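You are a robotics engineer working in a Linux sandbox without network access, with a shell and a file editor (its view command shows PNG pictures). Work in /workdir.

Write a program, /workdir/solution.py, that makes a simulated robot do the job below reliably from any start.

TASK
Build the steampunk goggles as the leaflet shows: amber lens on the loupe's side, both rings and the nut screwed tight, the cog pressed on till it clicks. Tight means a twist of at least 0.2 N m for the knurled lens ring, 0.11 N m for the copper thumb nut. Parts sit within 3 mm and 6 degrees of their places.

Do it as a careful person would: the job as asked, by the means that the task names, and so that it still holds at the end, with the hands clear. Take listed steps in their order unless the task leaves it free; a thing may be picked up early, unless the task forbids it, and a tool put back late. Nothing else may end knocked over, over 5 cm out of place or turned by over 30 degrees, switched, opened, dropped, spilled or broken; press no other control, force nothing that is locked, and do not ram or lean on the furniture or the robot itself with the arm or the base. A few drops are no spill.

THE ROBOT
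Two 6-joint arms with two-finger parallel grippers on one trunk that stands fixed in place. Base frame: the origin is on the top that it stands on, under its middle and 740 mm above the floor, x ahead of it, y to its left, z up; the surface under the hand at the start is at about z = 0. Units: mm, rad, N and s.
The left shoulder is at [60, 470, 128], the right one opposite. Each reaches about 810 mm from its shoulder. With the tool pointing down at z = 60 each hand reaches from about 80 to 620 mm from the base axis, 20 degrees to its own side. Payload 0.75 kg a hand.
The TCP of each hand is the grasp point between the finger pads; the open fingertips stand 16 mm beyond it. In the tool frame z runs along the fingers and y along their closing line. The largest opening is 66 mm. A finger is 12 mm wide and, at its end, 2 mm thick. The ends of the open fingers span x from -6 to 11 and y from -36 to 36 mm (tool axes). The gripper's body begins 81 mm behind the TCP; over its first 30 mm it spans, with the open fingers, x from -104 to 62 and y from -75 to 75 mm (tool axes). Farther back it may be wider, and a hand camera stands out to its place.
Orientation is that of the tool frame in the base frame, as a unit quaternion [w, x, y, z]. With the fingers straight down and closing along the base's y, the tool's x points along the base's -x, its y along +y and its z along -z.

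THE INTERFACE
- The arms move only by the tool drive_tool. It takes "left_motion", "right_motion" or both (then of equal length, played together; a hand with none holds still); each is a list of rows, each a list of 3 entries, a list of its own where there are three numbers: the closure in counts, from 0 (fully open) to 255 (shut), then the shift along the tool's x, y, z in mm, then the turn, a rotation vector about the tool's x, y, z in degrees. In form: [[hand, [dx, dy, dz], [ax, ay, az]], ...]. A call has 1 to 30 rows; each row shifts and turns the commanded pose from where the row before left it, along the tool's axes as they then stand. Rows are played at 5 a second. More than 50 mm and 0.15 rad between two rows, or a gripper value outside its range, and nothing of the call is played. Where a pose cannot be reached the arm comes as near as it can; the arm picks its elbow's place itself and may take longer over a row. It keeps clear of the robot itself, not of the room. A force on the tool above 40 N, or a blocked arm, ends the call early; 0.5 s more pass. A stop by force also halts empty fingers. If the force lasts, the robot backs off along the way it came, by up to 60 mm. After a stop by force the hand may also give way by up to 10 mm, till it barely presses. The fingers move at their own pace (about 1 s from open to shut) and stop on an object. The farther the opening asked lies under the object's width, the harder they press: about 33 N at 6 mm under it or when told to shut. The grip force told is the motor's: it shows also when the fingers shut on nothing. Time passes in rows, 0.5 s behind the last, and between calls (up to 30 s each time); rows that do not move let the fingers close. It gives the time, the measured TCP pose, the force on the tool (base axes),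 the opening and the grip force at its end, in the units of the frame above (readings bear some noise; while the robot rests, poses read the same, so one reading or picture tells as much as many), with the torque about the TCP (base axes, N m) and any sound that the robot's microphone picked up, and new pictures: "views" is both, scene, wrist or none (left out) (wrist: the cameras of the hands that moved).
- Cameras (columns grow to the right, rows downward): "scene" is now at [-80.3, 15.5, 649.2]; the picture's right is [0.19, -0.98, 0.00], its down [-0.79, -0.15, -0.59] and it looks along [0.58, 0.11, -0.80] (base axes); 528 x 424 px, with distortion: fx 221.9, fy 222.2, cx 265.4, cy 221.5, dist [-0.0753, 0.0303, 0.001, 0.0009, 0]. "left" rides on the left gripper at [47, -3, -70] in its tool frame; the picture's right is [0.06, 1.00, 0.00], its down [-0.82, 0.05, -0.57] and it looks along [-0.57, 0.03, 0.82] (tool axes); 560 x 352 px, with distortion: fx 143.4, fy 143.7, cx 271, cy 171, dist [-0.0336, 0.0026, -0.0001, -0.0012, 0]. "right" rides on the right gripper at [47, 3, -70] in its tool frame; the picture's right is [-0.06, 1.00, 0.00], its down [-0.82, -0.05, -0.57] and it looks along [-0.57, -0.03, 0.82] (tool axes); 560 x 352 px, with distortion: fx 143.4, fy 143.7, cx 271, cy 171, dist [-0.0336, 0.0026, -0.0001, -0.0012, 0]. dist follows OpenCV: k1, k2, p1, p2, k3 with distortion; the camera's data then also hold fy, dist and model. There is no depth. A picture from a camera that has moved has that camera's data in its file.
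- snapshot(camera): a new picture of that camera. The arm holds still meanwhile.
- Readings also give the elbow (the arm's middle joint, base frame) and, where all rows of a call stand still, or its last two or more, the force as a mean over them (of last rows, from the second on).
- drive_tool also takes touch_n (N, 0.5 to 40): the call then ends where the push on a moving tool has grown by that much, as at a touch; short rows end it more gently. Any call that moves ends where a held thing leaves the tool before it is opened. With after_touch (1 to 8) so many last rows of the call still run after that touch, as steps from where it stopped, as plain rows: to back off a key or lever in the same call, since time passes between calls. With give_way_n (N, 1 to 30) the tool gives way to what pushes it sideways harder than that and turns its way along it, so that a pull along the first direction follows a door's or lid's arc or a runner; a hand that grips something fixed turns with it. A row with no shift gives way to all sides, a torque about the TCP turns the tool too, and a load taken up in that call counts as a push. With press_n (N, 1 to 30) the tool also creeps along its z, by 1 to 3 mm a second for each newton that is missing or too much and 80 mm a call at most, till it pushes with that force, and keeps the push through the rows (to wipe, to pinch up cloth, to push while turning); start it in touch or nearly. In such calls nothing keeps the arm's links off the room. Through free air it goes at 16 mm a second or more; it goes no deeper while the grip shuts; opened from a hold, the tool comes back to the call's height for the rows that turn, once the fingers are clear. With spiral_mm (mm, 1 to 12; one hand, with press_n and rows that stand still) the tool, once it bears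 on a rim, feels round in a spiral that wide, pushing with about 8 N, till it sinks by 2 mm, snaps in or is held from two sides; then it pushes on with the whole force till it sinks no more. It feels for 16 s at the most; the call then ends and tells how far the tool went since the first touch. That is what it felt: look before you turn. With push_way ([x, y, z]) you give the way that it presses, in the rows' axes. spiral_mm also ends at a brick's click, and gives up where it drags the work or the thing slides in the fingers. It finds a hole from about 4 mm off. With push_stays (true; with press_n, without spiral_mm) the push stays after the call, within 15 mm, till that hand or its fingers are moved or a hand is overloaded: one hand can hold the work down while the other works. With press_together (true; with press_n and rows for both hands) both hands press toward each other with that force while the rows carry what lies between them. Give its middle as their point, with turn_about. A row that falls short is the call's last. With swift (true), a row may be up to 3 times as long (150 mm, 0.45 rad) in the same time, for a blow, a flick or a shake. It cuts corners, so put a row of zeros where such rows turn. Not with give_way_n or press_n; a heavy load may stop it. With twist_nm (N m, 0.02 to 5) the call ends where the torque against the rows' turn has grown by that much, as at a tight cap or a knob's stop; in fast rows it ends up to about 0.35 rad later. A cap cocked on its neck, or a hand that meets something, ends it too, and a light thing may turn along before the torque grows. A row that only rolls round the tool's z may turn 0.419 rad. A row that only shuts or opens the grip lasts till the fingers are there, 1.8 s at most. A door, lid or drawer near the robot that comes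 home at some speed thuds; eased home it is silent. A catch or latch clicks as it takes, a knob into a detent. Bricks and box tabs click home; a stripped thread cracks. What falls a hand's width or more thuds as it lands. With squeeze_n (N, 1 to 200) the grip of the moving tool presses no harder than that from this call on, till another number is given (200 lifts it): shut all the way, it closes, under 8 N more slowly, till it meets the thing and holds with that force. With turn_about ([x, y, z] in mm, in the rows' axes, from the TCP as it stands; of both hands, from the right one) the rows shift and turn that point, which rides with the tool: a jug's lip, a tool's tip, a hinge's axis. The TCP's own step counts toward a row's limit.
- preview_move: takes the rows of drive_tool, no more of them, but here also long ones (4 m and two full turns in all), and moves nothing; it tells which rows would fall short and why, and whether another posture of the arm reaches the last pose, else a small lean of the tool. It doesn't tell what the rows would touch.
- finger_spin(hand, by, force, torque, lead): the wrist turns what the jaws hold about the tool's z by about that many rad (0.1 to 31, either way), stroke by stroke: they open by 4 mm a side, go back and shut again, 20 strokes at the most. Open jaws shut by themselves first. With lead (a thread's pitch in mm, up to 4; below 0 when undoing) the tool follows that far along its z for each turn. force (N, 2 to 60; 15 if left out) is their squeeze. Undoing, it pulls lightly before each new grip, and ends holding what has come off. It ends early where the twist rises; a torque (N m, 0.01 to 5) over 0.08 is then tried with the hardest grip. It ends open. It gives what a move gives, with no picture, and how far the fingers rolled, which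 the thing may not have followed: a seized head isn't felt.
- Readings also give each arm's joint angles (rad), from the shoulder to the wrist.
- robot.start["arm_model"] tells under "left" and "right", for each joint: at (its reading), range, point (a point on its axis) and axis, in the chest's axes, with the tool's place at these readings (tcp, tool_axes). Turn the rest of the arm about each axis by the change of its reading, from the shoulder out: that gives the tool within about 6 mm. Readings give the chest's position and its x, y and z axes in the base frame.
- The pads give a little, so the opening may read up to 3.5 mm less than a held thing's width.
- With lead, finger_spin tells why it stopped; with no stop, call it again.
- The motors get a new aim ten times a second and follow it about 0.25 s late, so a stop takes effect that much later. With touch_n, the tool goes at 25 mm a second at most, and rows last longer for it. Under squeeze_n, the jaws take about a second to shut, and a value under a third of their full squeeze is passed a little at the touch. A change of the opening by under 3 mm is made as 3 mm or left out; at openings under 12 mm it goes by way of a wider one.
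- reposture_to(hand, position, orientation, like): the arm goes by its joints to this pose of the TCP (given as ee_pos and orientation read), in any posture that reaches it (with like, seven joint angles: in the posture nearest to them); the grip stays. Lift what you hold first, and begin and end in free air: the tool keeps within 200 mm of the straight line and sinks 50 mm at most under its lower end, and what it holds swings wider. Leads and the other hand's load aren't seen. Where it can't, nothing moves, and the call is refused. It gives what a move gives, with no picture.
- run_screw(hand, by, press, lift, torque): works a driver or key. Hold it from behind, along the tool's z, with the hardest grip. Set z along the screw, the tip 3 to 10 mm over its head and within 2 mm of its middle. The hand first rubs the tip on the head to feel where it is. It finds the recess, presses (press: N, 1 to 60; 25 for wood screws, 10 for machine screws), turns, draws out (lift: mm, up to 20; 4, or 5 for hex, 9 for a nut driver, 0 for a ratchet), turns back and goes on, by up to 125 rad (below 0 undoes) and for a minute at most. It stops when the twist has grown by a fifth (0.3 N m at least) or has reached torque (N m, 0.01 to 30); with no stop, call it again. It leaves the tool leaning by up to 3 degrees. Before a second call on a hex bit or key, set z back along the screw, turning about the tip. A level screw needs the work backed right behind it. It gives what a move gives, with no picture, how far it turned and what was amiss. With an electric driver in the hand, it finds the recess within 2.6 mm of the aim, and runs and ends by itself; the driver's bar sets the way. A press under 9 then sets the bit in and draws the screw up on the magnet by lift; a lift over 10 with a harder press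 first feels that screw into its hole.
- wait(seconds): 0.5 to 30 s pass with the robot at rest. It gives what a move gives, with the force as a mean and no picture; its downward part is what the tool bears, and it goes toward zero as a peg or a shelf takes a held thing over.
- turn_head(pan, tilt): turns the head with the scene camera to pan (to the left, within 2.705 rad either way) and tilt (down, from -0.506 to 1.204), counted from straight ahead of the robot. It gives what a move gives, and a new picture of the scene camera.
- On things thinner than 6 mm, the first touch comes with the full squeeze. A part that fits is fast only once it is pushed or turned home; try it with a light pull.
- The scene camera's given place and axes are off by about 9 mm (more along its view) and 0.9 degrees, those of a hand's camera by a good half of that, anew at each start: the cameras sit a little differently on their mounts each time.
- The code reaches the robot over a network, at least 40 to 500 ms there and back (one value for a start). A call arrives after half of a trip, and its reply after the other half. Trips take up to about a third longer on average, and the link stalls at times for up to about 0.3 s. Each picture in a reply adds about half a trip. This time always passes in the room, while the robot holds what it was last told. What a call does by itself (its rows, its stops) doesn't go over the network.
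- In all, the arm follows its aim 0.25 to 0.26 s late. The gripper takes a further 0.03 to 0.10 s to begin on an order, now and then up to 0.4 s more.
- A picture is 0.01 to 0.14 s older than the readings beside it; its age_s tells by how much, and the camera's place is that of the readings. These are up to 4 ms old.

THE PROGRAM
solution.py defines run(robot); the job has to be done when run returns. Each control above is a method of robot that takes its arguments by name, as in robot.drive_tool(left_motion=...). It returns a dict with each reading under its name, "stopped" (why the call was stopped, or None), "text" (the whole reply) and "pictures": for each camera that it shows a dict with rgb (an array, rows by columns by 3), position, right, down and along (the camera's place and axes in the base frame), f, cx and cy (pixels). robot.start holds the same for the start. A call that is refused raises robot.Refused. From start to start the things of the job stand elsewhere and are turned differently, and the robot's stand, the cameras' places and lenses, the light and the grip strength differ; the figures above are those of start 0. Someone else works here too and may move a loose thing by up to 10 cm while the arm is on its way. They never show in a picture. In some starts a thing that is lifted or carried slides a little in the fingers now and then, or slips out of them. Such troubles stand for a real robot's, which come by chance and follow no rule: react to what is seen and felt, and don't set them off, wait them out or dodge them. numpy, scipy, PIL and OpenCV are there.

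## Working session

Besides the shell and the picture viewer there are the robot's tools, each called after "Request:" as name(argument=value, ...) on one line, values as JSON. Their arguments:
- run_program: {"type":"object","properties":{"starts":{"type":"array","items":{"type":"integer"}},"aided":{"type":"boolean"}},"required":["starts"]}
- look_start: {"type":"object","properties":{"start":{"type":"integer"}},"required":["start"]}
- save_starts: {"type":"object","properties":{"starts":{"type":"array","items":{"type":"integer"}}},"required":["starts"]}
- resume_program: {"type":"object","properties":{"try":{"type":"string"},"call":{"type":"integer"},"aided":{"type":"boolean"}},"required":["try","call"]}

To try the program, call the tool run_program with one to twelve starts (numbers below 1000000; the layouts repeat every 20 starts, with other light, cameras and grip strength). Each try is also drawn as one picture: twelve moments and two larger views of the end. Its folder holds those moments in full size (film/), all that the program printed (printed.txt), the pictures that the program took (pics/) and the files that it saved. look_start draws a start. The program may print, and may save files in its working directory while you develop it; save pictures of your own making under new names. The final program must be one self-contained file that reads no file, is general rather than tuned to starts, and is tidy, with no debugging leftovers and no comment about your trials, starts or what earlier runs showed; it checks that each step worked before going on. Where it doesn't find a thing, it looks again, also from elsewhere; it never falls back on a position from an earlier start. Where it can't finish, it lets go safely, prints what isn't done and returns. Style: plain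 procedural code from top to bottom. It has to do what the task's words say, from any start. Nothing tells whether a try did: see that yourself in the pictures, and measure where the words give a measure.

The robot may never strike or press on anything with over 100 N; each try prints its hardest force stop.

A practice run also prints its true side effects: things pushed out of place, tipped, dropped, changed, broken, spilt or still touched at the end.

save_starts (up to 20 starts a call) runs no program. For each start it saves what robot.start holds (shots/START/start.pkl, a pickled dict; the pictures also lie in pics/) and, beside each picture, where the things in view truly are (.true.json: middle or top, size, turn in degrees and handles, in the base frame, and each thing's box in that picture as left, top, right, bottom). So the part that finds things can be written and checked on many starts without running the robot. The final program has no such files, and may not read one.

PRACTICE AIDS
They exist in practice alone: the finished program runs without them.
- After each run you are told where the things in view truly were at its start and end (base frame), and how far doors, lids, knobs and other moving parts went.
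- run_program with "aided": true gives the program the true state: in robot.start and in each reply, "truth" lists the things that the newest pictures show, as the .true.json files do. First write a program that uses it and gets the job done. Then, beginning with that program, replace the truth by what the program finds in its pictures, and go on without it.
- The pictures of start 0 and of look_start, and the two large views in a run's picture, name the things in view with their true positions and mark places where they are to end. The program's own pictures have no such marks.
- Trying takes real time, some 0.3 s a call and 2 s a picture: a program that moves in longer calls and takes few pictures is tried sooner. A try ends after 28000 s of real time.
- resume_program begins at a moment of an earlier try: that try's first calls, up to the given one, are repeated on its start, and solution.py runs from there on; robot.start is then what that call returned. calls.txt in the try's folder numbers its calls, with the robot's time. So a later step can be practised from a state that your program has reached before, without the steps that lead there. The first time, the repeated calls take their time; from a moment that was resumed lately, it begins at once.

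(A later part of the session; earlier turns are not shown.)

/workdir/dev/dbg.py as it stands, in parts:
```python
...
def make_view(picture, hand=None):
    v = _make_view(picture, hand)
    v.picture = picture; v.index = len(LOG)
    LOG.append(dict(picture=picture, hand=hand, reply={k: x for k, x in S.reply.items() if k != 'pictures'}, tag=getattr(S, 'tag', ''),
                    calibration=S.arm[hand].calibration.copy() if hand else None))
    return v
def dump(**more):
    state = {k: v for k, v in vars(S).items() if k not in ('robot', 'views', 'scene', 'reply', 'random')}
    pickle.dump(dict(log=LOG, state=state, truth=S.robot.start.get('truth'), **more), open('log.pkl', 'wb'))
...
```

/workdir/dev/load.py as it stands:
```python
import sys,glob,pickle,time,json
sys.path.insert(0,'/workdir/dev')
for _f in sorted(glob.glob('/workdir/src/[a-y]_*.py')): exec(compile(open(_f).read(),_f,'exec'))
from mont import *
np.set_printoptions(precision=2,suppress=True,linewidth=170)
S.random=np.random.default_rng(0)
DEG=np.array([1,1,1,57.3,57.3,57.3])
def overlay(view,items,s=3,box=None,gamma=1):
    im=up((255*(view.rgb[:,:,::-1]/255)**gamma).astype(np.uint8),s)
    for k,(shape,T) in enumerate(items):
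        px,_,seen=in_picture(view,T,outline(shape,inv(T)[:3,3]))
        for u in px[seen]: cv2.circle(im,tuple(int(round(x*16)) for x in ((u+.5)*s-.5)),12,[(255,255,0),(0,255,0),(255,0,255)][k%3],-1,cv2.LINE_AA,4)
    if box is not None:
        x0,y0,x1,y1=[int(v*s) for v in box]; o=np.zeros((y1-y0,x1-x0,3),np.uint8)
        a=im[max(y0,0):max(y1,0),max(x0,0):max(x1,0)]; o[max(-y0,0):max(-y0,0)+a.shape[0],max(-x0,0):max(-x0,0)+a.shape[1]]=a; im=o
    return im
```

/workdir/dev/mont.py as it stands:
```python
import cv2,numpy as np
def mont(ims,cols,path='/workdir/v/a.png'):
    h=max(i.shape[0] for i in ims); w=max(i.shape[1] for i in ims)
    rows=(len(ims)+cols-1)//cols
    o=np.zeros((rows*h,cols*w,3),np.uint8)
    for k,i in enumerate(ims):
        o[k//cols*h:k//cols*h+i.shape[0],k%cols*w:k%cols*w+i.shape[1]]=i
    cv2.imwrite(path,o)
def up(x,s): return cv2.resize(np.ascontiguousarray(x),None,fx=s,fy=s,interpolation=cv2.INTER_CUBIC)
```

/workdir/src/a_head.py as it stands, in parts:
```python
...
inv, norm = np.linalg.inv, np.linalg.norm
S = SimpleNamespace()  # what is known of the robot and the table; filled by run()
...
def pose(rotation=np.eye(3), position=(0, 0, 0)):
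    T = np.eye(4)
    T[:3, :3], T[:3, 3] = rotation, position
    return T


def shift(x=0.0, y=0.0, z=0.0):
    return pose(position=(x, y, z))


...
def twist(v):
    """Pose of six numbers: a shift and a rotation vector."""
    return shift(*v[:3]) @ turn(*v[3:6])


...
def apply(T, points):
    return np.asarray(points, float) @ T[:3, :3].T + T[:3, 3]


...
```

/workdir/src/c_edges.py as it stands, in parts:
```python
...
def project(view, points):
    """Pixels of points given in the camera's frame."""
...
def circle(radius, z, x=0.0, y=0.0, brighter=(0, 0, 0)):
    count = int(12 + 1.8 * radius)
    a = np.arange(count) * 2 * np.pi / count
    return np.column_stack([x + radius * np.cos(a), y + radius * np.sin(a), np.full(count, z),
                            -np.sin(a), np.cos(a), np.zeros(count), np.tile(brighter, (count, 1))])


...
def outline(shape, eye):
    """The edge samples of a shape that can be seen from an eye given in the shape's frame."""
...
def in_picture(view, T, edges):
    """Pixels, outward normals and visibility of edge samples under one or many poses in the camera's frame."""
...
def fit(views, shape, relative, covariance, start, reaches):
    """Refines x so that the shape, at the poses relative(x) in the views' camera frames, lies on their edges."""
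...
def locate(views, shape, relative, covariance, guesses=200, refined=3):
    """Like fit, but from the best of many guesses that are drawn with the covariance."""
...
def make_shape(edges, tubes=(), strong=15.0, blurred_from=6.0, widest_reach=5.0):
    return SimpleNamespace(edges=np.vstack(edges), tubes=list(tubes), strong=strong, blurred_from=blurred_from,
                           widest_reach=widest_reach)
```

View /workdir/v/a.png

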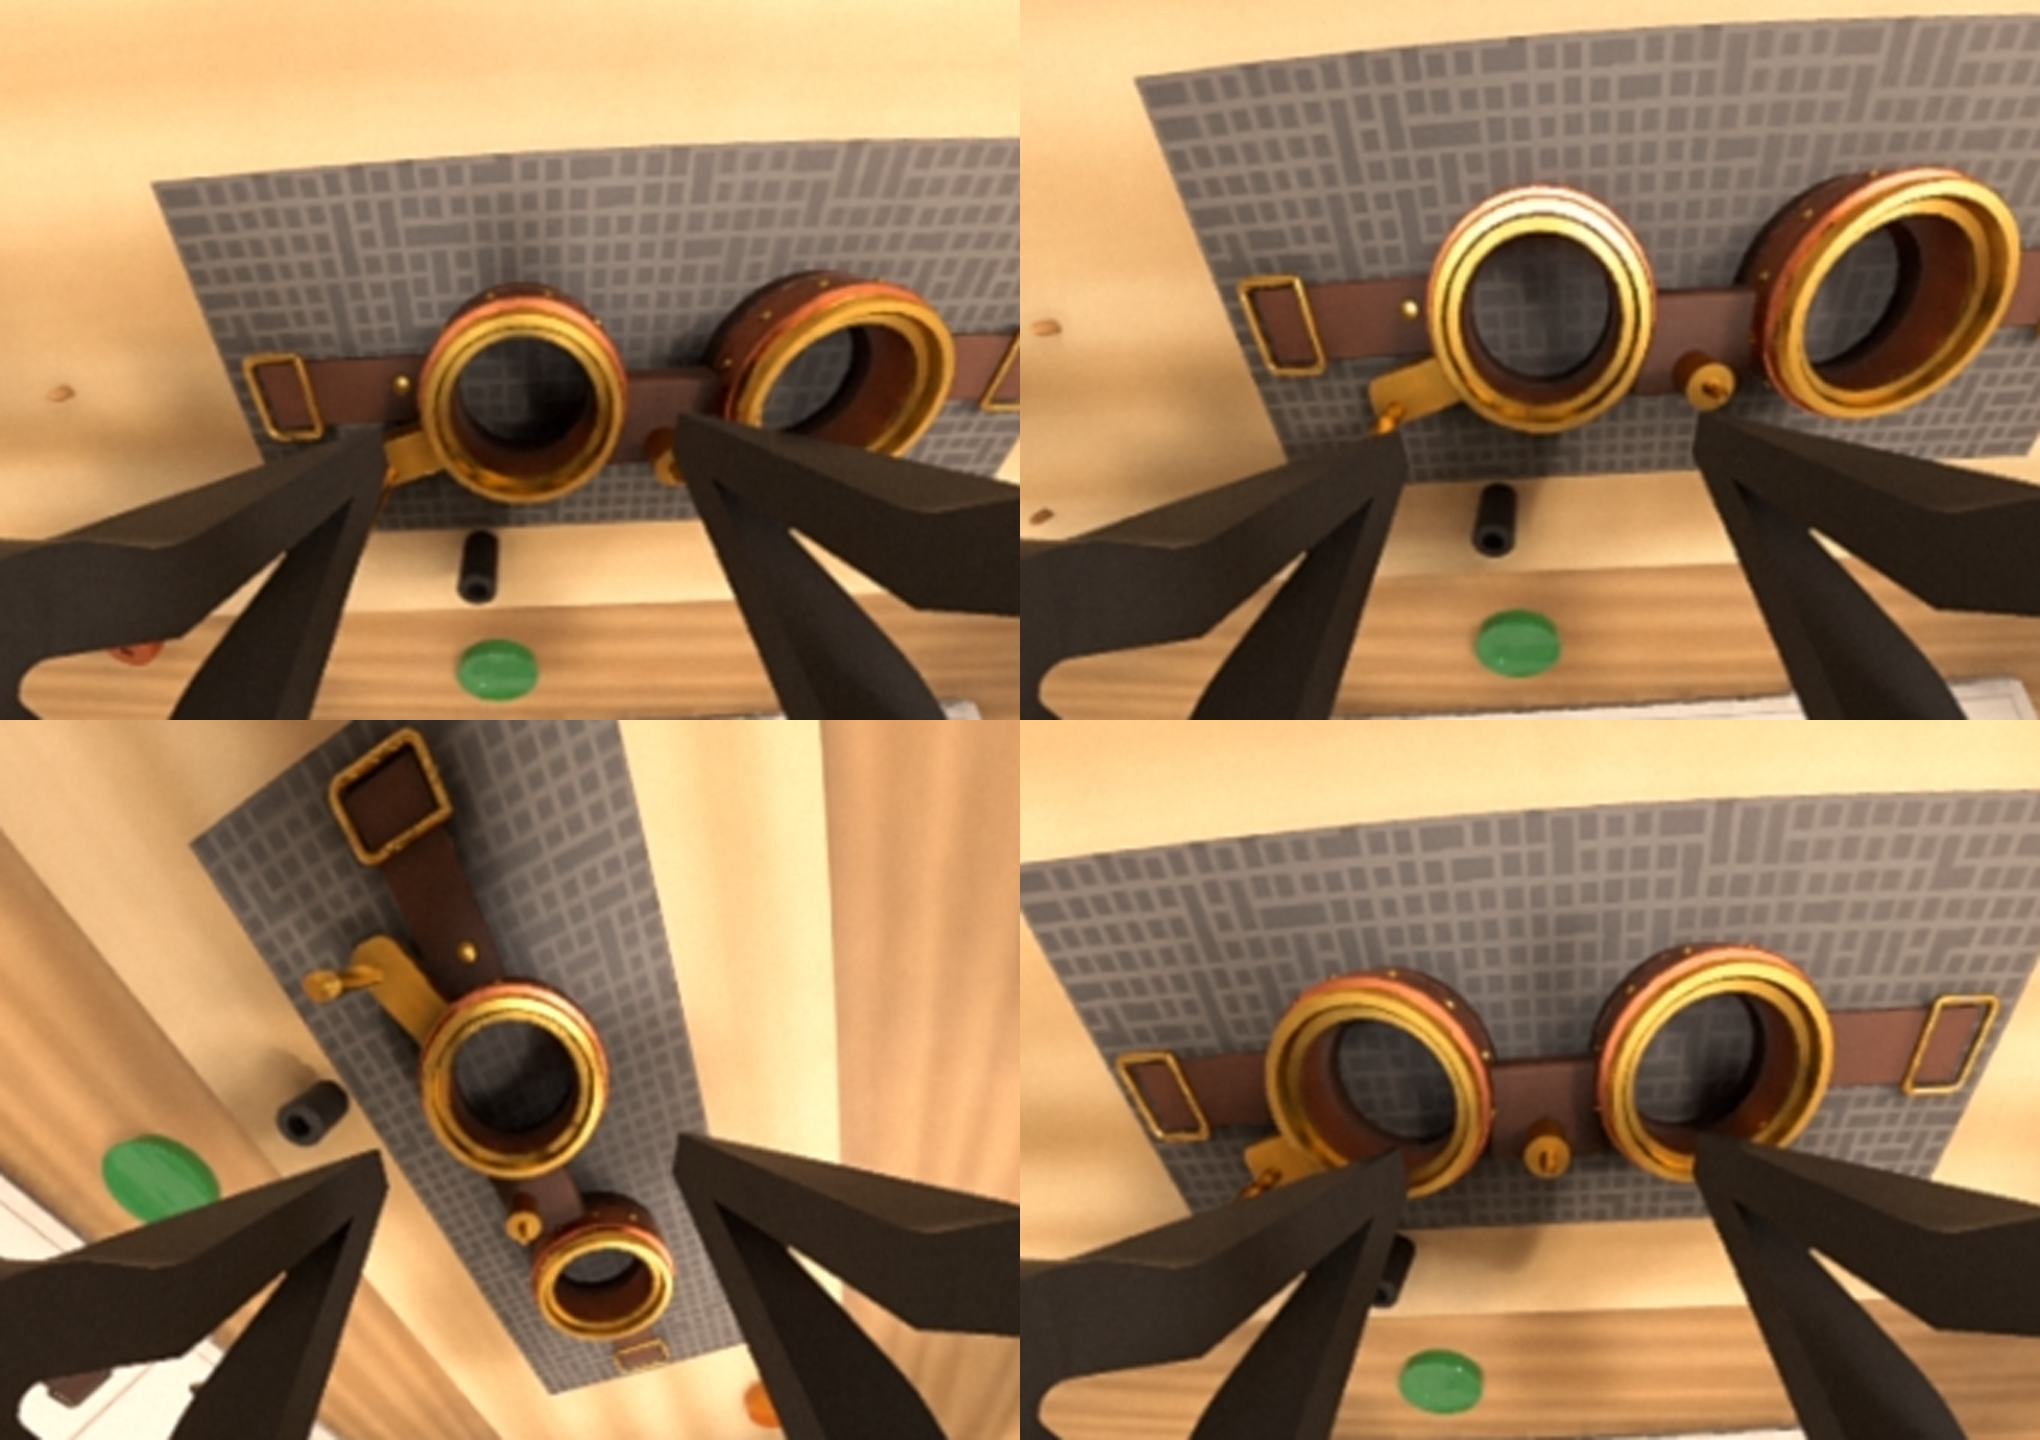

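```bash
cd /workdir && cat > dev/v1.py <<'E'
exec(open('dev/load.py').read())
d=pickle.load(open('runs/006_start2/log.pkl','rb'))
ims=[up(e['picture']['rgb'][:200,150:400,::-1].copy(),4) for e in d['log'] if e['tag']=='side']
mont(ims[:4],2); mont(ims[4:],2,'v/b.png')
E
python3 dev/v1.py
```

```text
(no output)
```

View /workdir/v/a.png

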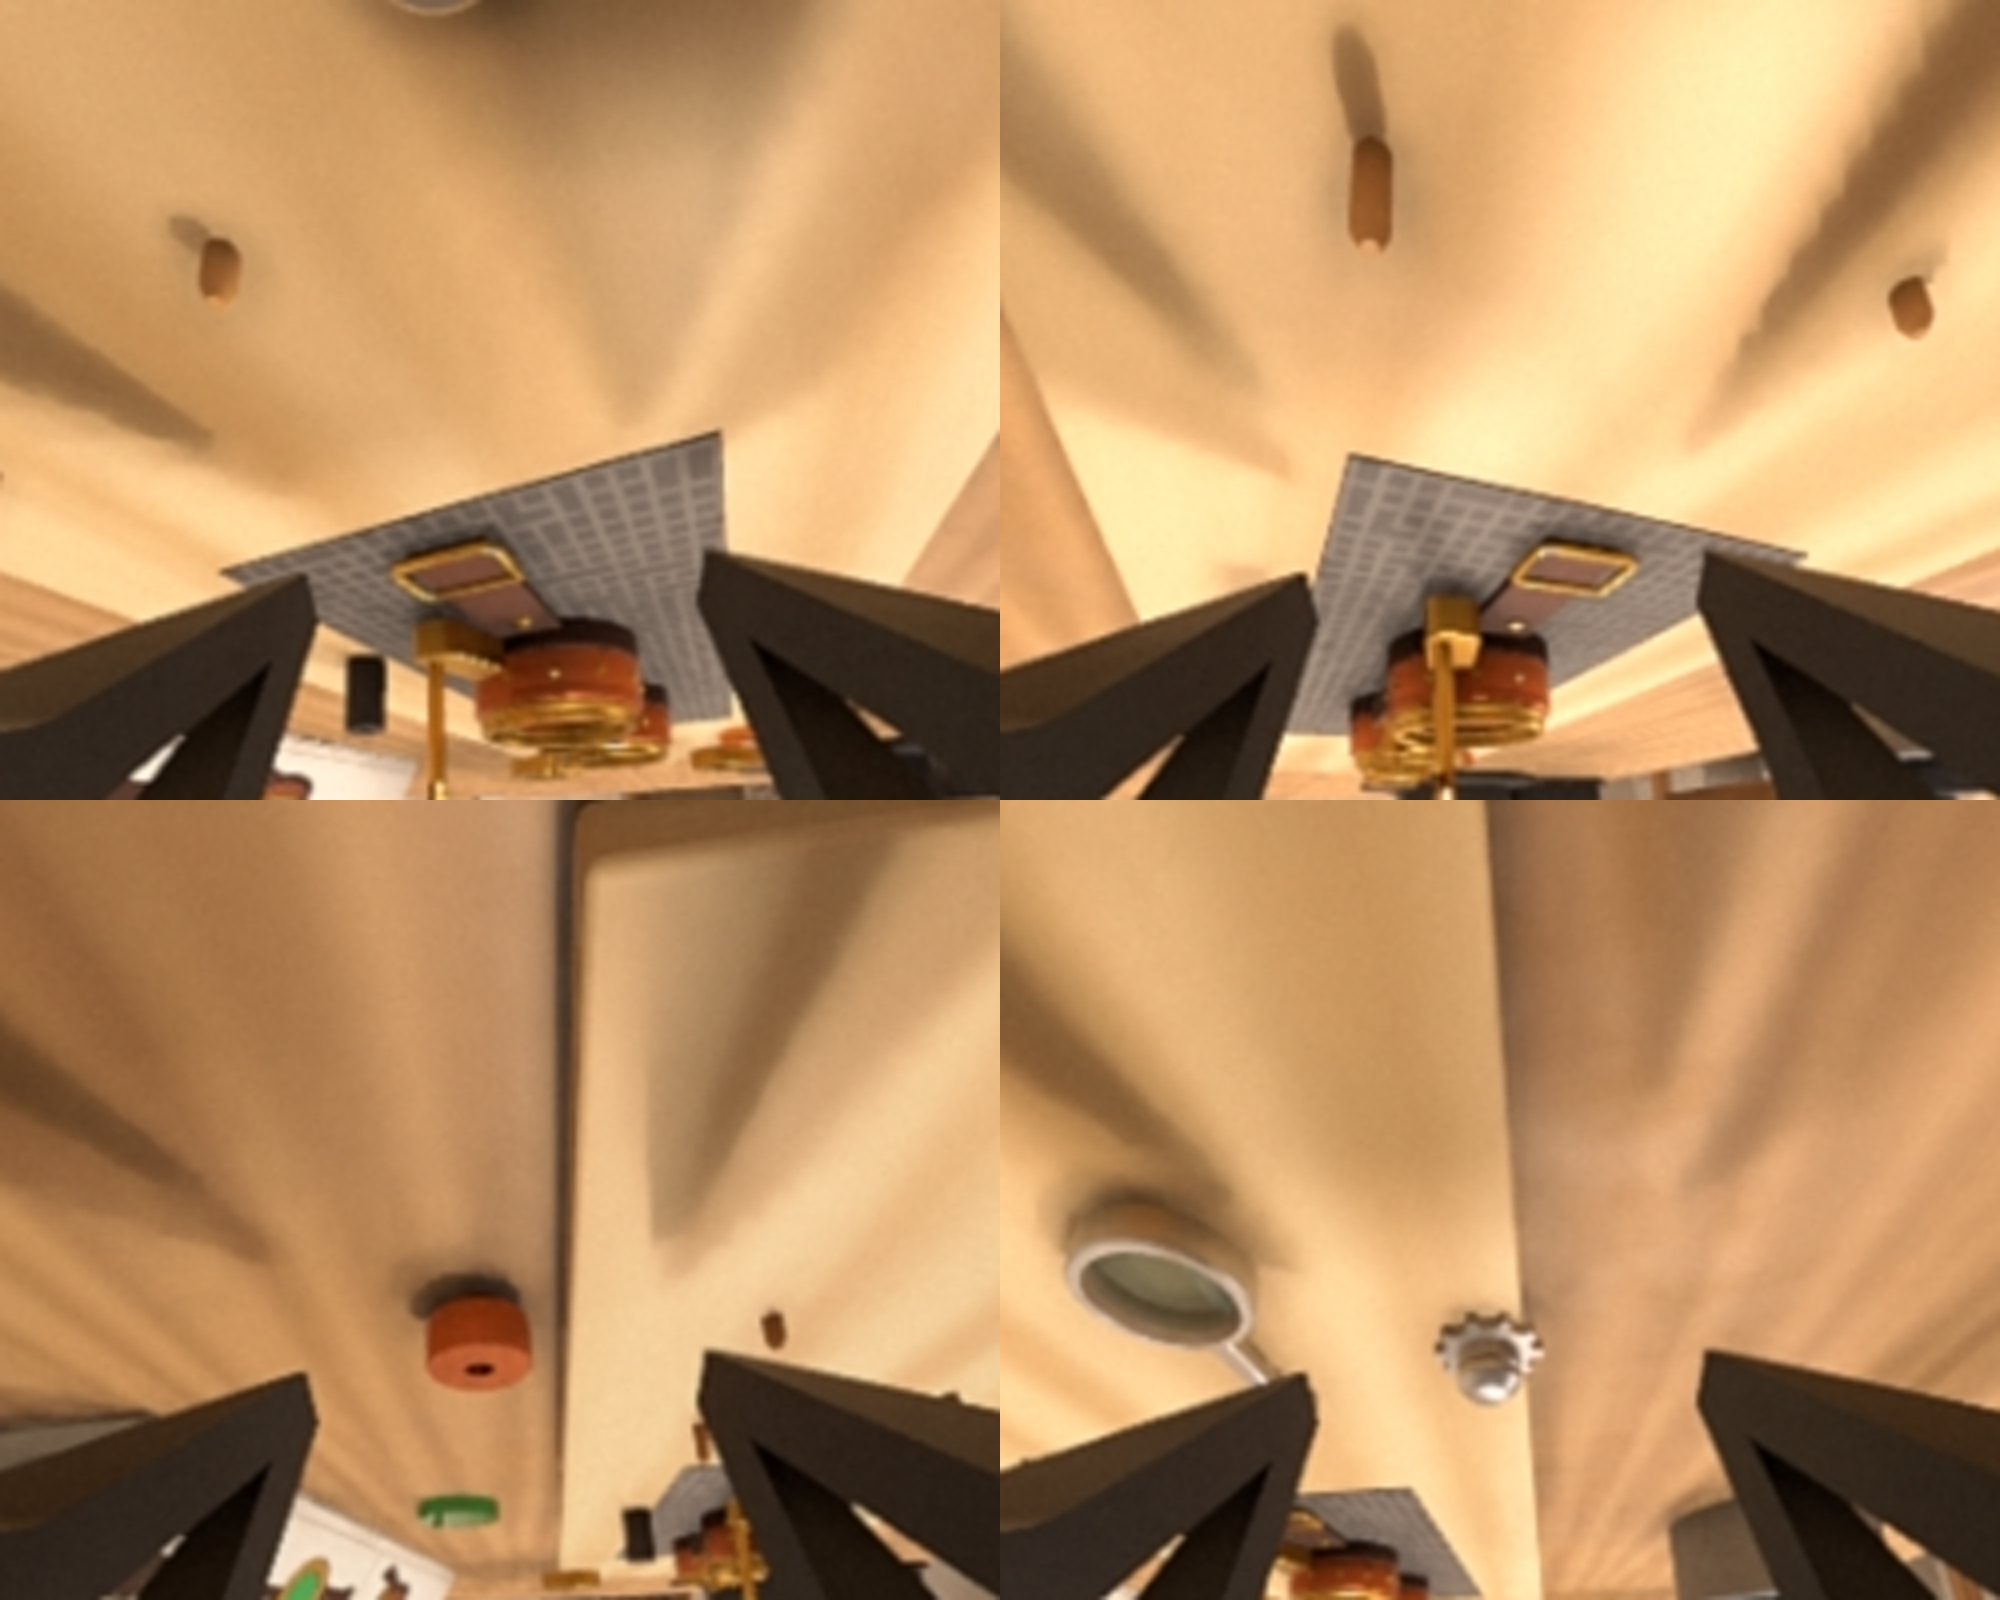

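View /workdir/v/b.png

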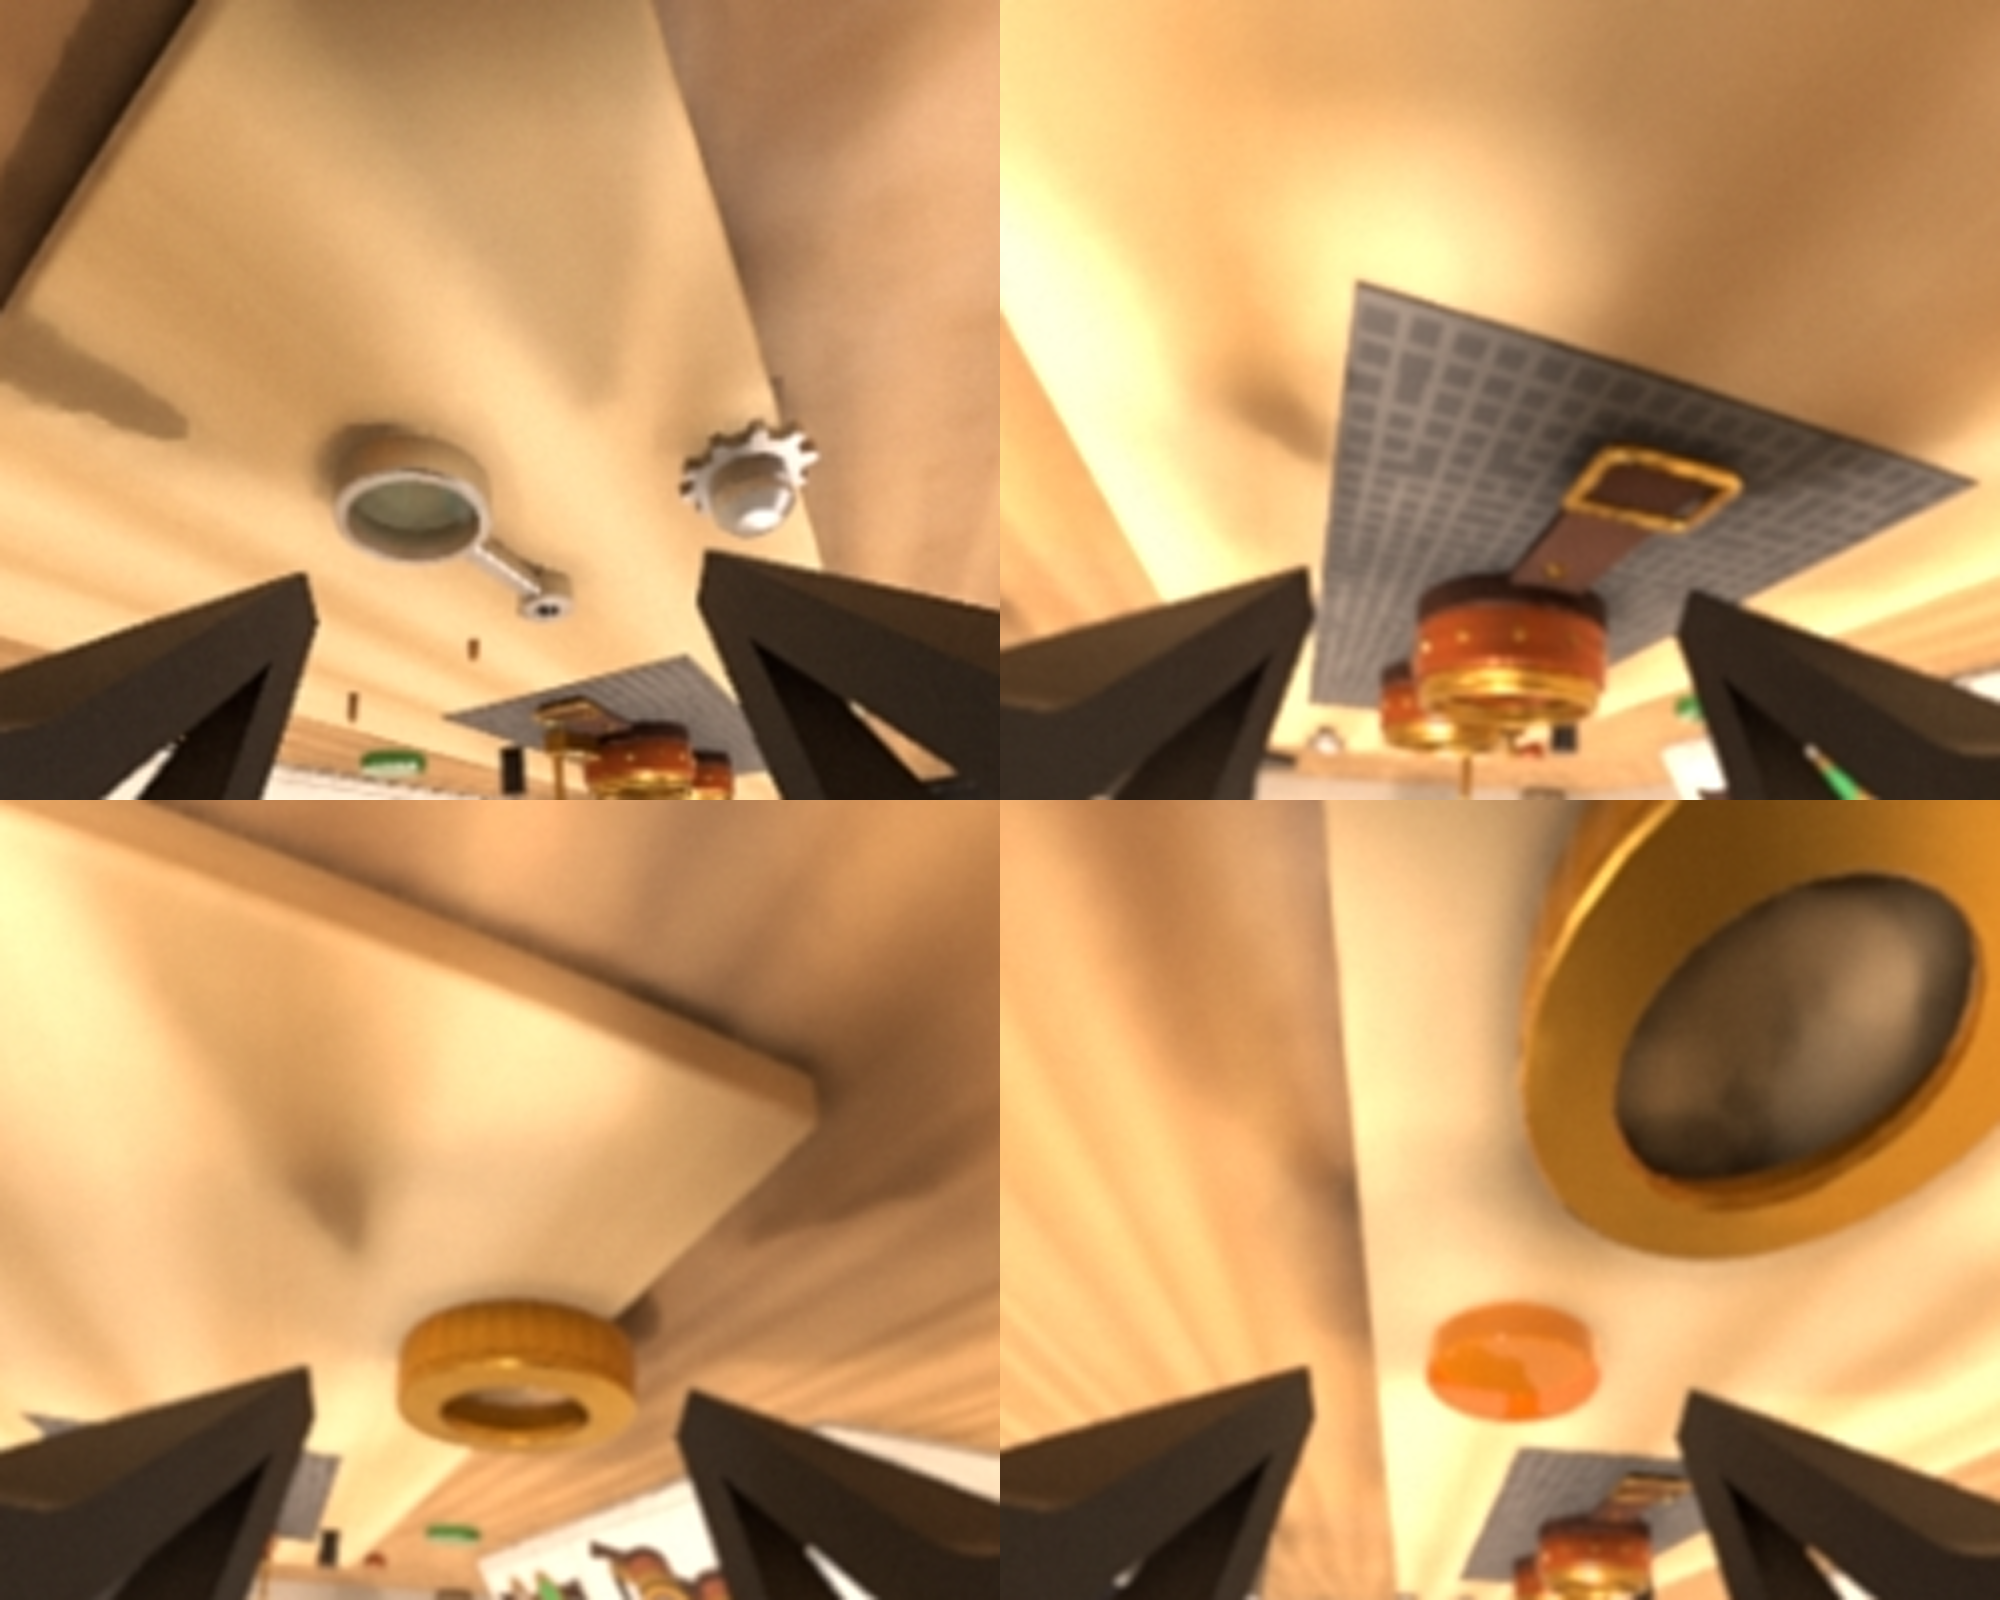

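```bash
cd /workdir && cat >> dev/load.py <<'E'
def load_run(path, calibrated='final'):
    d=pickle.load(open(path+'/log.pkl','rb'))
    for k,v in d['state'].items(): setattr(S,k,v)
    views=[]
    for e in d['log']:
        S.reply=e['reply']; v=make_view(e['picture'],e['hand']); v.tag=e['tag']; v.entry=e; views.append(v)
    return d,views
def ray(view,px):
    K=np.array([[view.fx,0,view.cx],[0,view.fy,view.cy],[0,0,1]])
    u=cv2.undistortPointsIter(np.array(px,float).reshape(-1,1,2),K,np.array(view.distortion,float),None,None,(3,50,1e-9)).reshape(-1,2)
    return np.c_[u,np.ones(len(u))]@view.pose[:3,:3].T
def crop(view,T,P,r,items,size=480,gamma=1):
    c=apply(inv(view.pose)@T,P); px=project(view,c); rad=r*view.fx/max(c[2],1)
    s=size/2/rad
    M=np.array([[s,0,size/2-s*px[0]],[0,s,size/2-s*px[1]]])
    im=cv2.warpAffine((255*(view.rgb[:,:,::-1]/255)**gamma).astype(np.uint8),M,(size,size),flags=cv2.INTER_CUBIC)
    for k,(shape,Ts) in enumerate(items):
        Tc=inv(view.pose)@Ts
        p,_,seen=in_picture(view,Tc,outline(shape,inv(Tc)[:3,3]))
        for u in p[seen]: cv2.circle(im,tuple(int(round(x*16)) for x in (M@np.r_[u,1])),16,[(255,255,0),(0,255,0),(255,0,255)][k%3],-1,cv2.LINE_AA,4)
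    return im
E
cat > dev/v2.py <<'E'
exec(open('dev/load.py').read())
d,V=load_run('runs/006_start2')
F0=shift(220,25,10)
def cupshape(y):
    return [circle(22,31.3,0,y),circle(19,26.5,0,y),circle(27,25,0,y)]
FR=make_shape(cupshape(40)+cupshape(-40),[(0,y,24.5,22,26.5,31.3) for y in (40,-40)]+[(0,y,27,19,0,25) for y in (40,-40)])
Fs={}
for i in (19,20,21,22,23,24,25,29):
    v=V[i]
    f=locate([v],FR,lambda x:[inv(v.pose)@F0@twist(x)],np.diag(np.array([2,2,.5,.003,.003,.02])**2))
    print(i,f.x*DEG,f.quality); Fs[i]=F0@twist(f.x)
pickle.dump(Fs,open('v/Fs.pkl','wb'))
POST=make_shape([circle(2.5,55,27,-78),circle(6,19,12,0),circle(1.5,26,12,0)],[(27,-78,2.5,0,13,55)])
mont([crop(V[i],Fs[i],[15,-55,25],55,[(FR,Fs[i]),(POST,Fs[i])],660) for i in (20,21,22,23,24,25)],3)
E
python3 dev/v2.py
```

```text
19 [ 3.89 -0.16 -0.38  0.09 -0.03  1.74] 0.4980265983543204
20 [ 5.36  0.06 -0.29 -0.02  0.04 -0.41] 0.6363374113369781
21 [ 5.19 -0.87 -0.71 -0.03 -0.02  0.42] 0.677342065470913
22 [ 5.11 -0.86 -0.29  0.03 -0.01  0.3 ] 0.5934684706325913
23 [ 4.69 -1.03 -0.37  0.01  0.01  1.07] 0.5059195718423725
24 [ 4.88 -1.   -0.67 -0.03  0.01 -0.1 ] 0.42981985663922795
25 [ 5.22  0.19 -0.46 -0.06 -0.03  0.47] 0.4461801700666541
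29 [ 5.25 -0.52 -0.47  0.17  0.03  1.1 ] 0.3745839225699661
```

View /workdir/v/a.png

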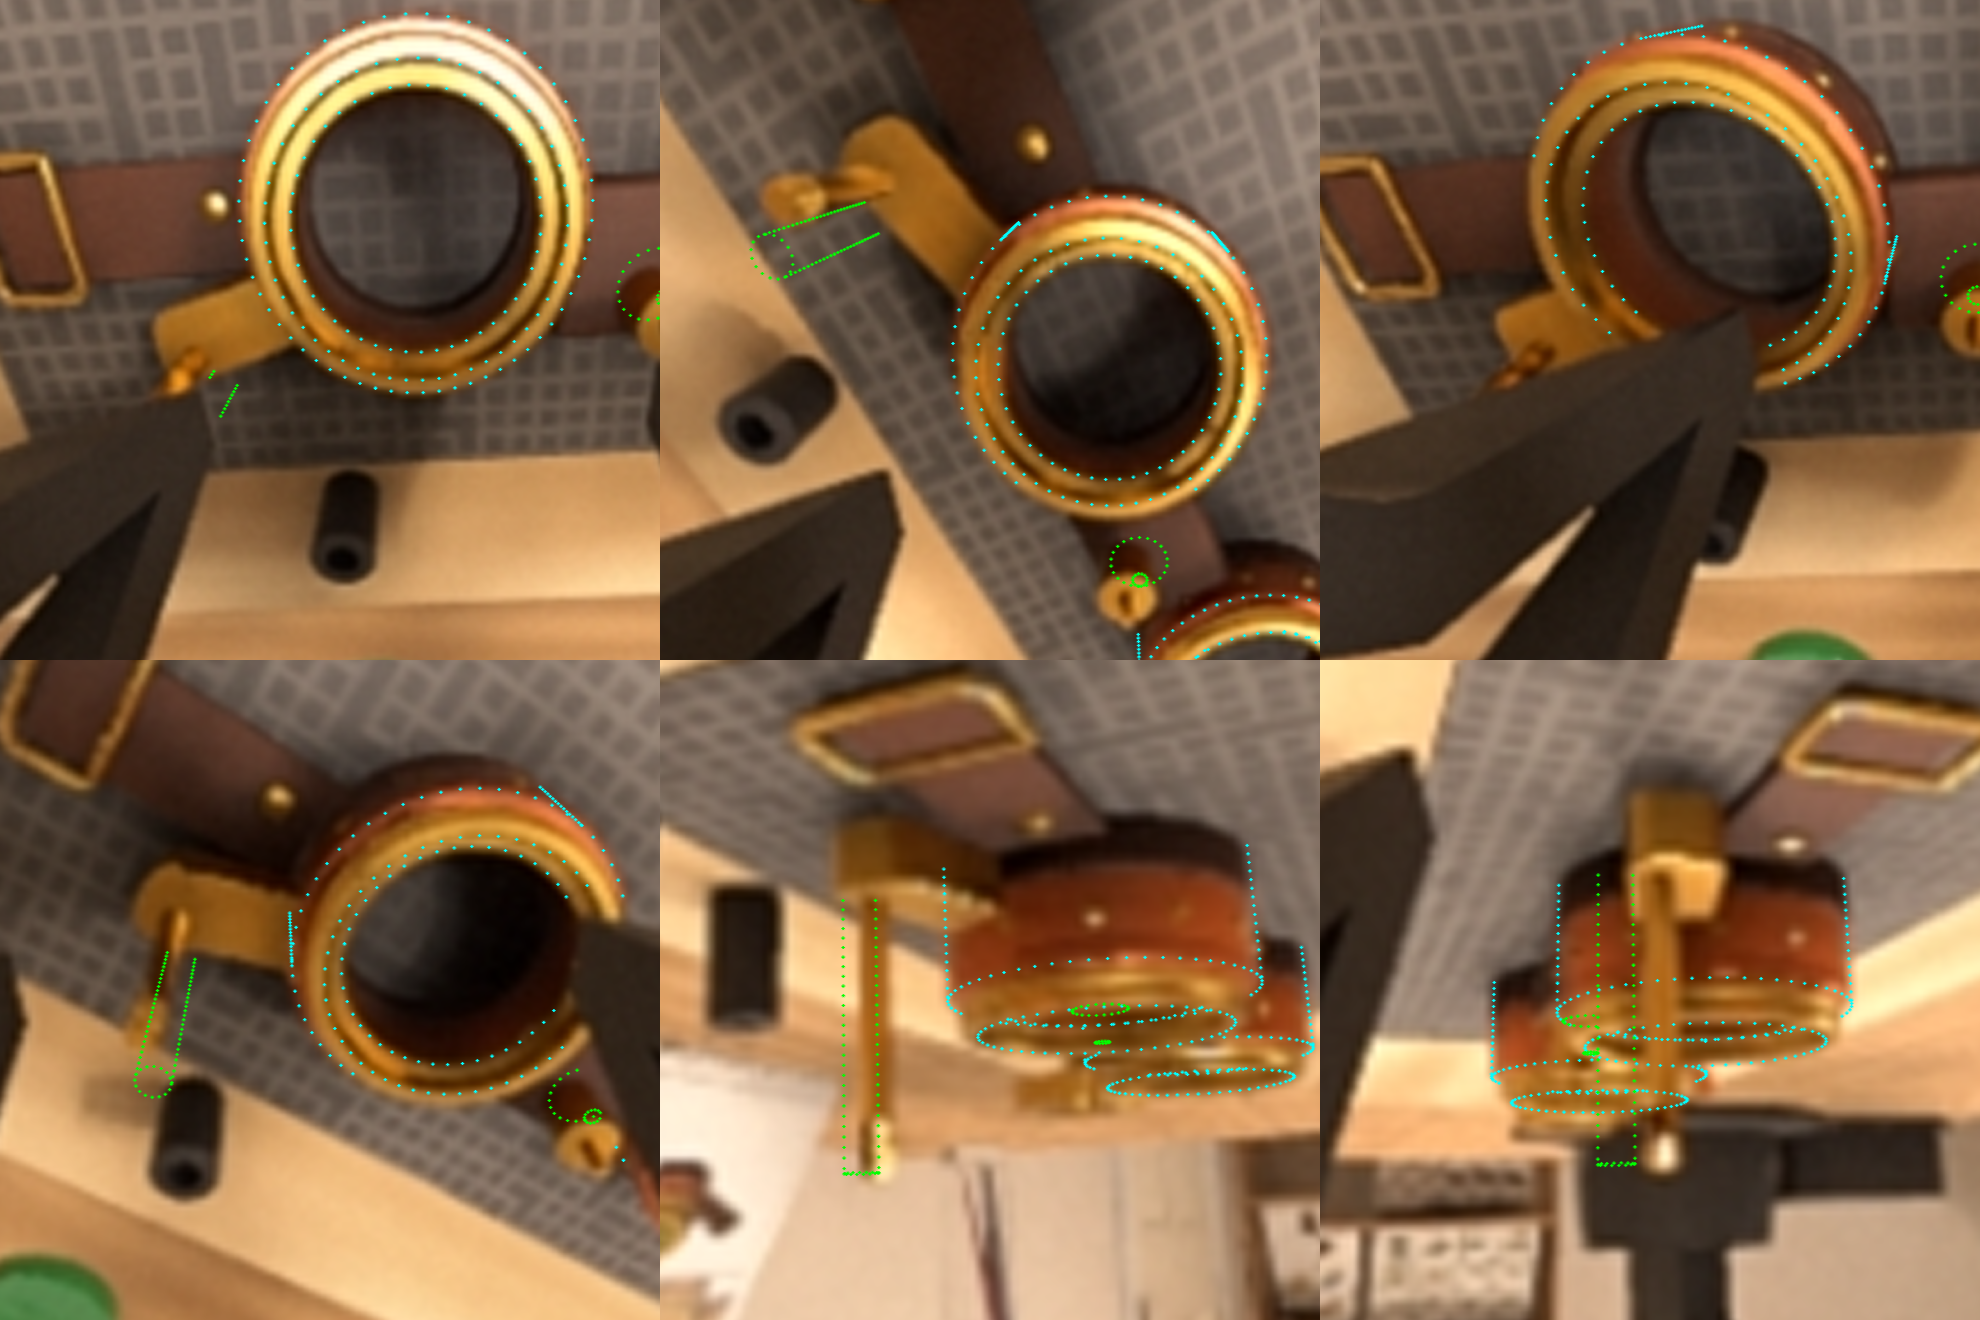

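```bash
cd /workdir && cat > dev/v2.py <<'E'
exec(open('dev/load.py').read())
d,V=load_run('runs/006_start2')
Fs=pickle.load(open('v/Fs.pkl','rb'))
POST=make_shape([circle(2.5,55,0,0)],[(0,0,2.0,0,13,46),(0,0,2.5,0,46,55)],strong=8)
ids=(21,23,24,25,28,29)
ids=(21,23,24,25)
f=fit([V[i] for i in ids],POST,lambda x:[inv(V[i].pose)@Fs[i]@shift(22+x[0],-82+x[1],x[2]) for i in ids],np.diag([9,9,4]),np.zeros(3),(4,3,2,2,2))
print('post',f.x+[22,-82,55],f.quality); P=shift(*(f.x+[22,-82,0]))
BOSS=make_shape([circle(5.5,28,0,0)],[(0,0,5.5,0,20,28)],strong=8)
ids=(20,21,22,23)
f=locate([V[i] for i in ids],BOSS,lambda x:[inv(V[i].pose)@Fs[i]@shift(14+x[0],x[1],x[2]) for i in ids],np.diag([9,1,16]),1000)
print('boss',f.x+[14,0,28],f.quality); B=shift(*(f.x+[14,0,0]))
PEG=make_shape([circle(1.5,34)],[(0,0,1.5,0,28,34)])
ims=[crop(V[i],Fs[i],[22,-82,32],32,[(POST,Fs[i]@P)],400) for i in (21,23,24,25,29)]
ims+=[crop(V[i],Fs[i],[14,0,25],20,[(BOSS,Fs[i]@B),(PEG,Fs[i]@B)],400) for i in (20,21,22,23,29)]
ims+=[crop(V[i],Fs[i],[14,0,25],20,[],400) for i in (20,21,22,23,29)]
mont(ims,5)
E
python3 dev/v2.py
```

```text
post [ 21.78 -82.32  55.85] 0.6129849405031564
boss [14.86 -0.02 31.04] 0.8089522633336754
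```

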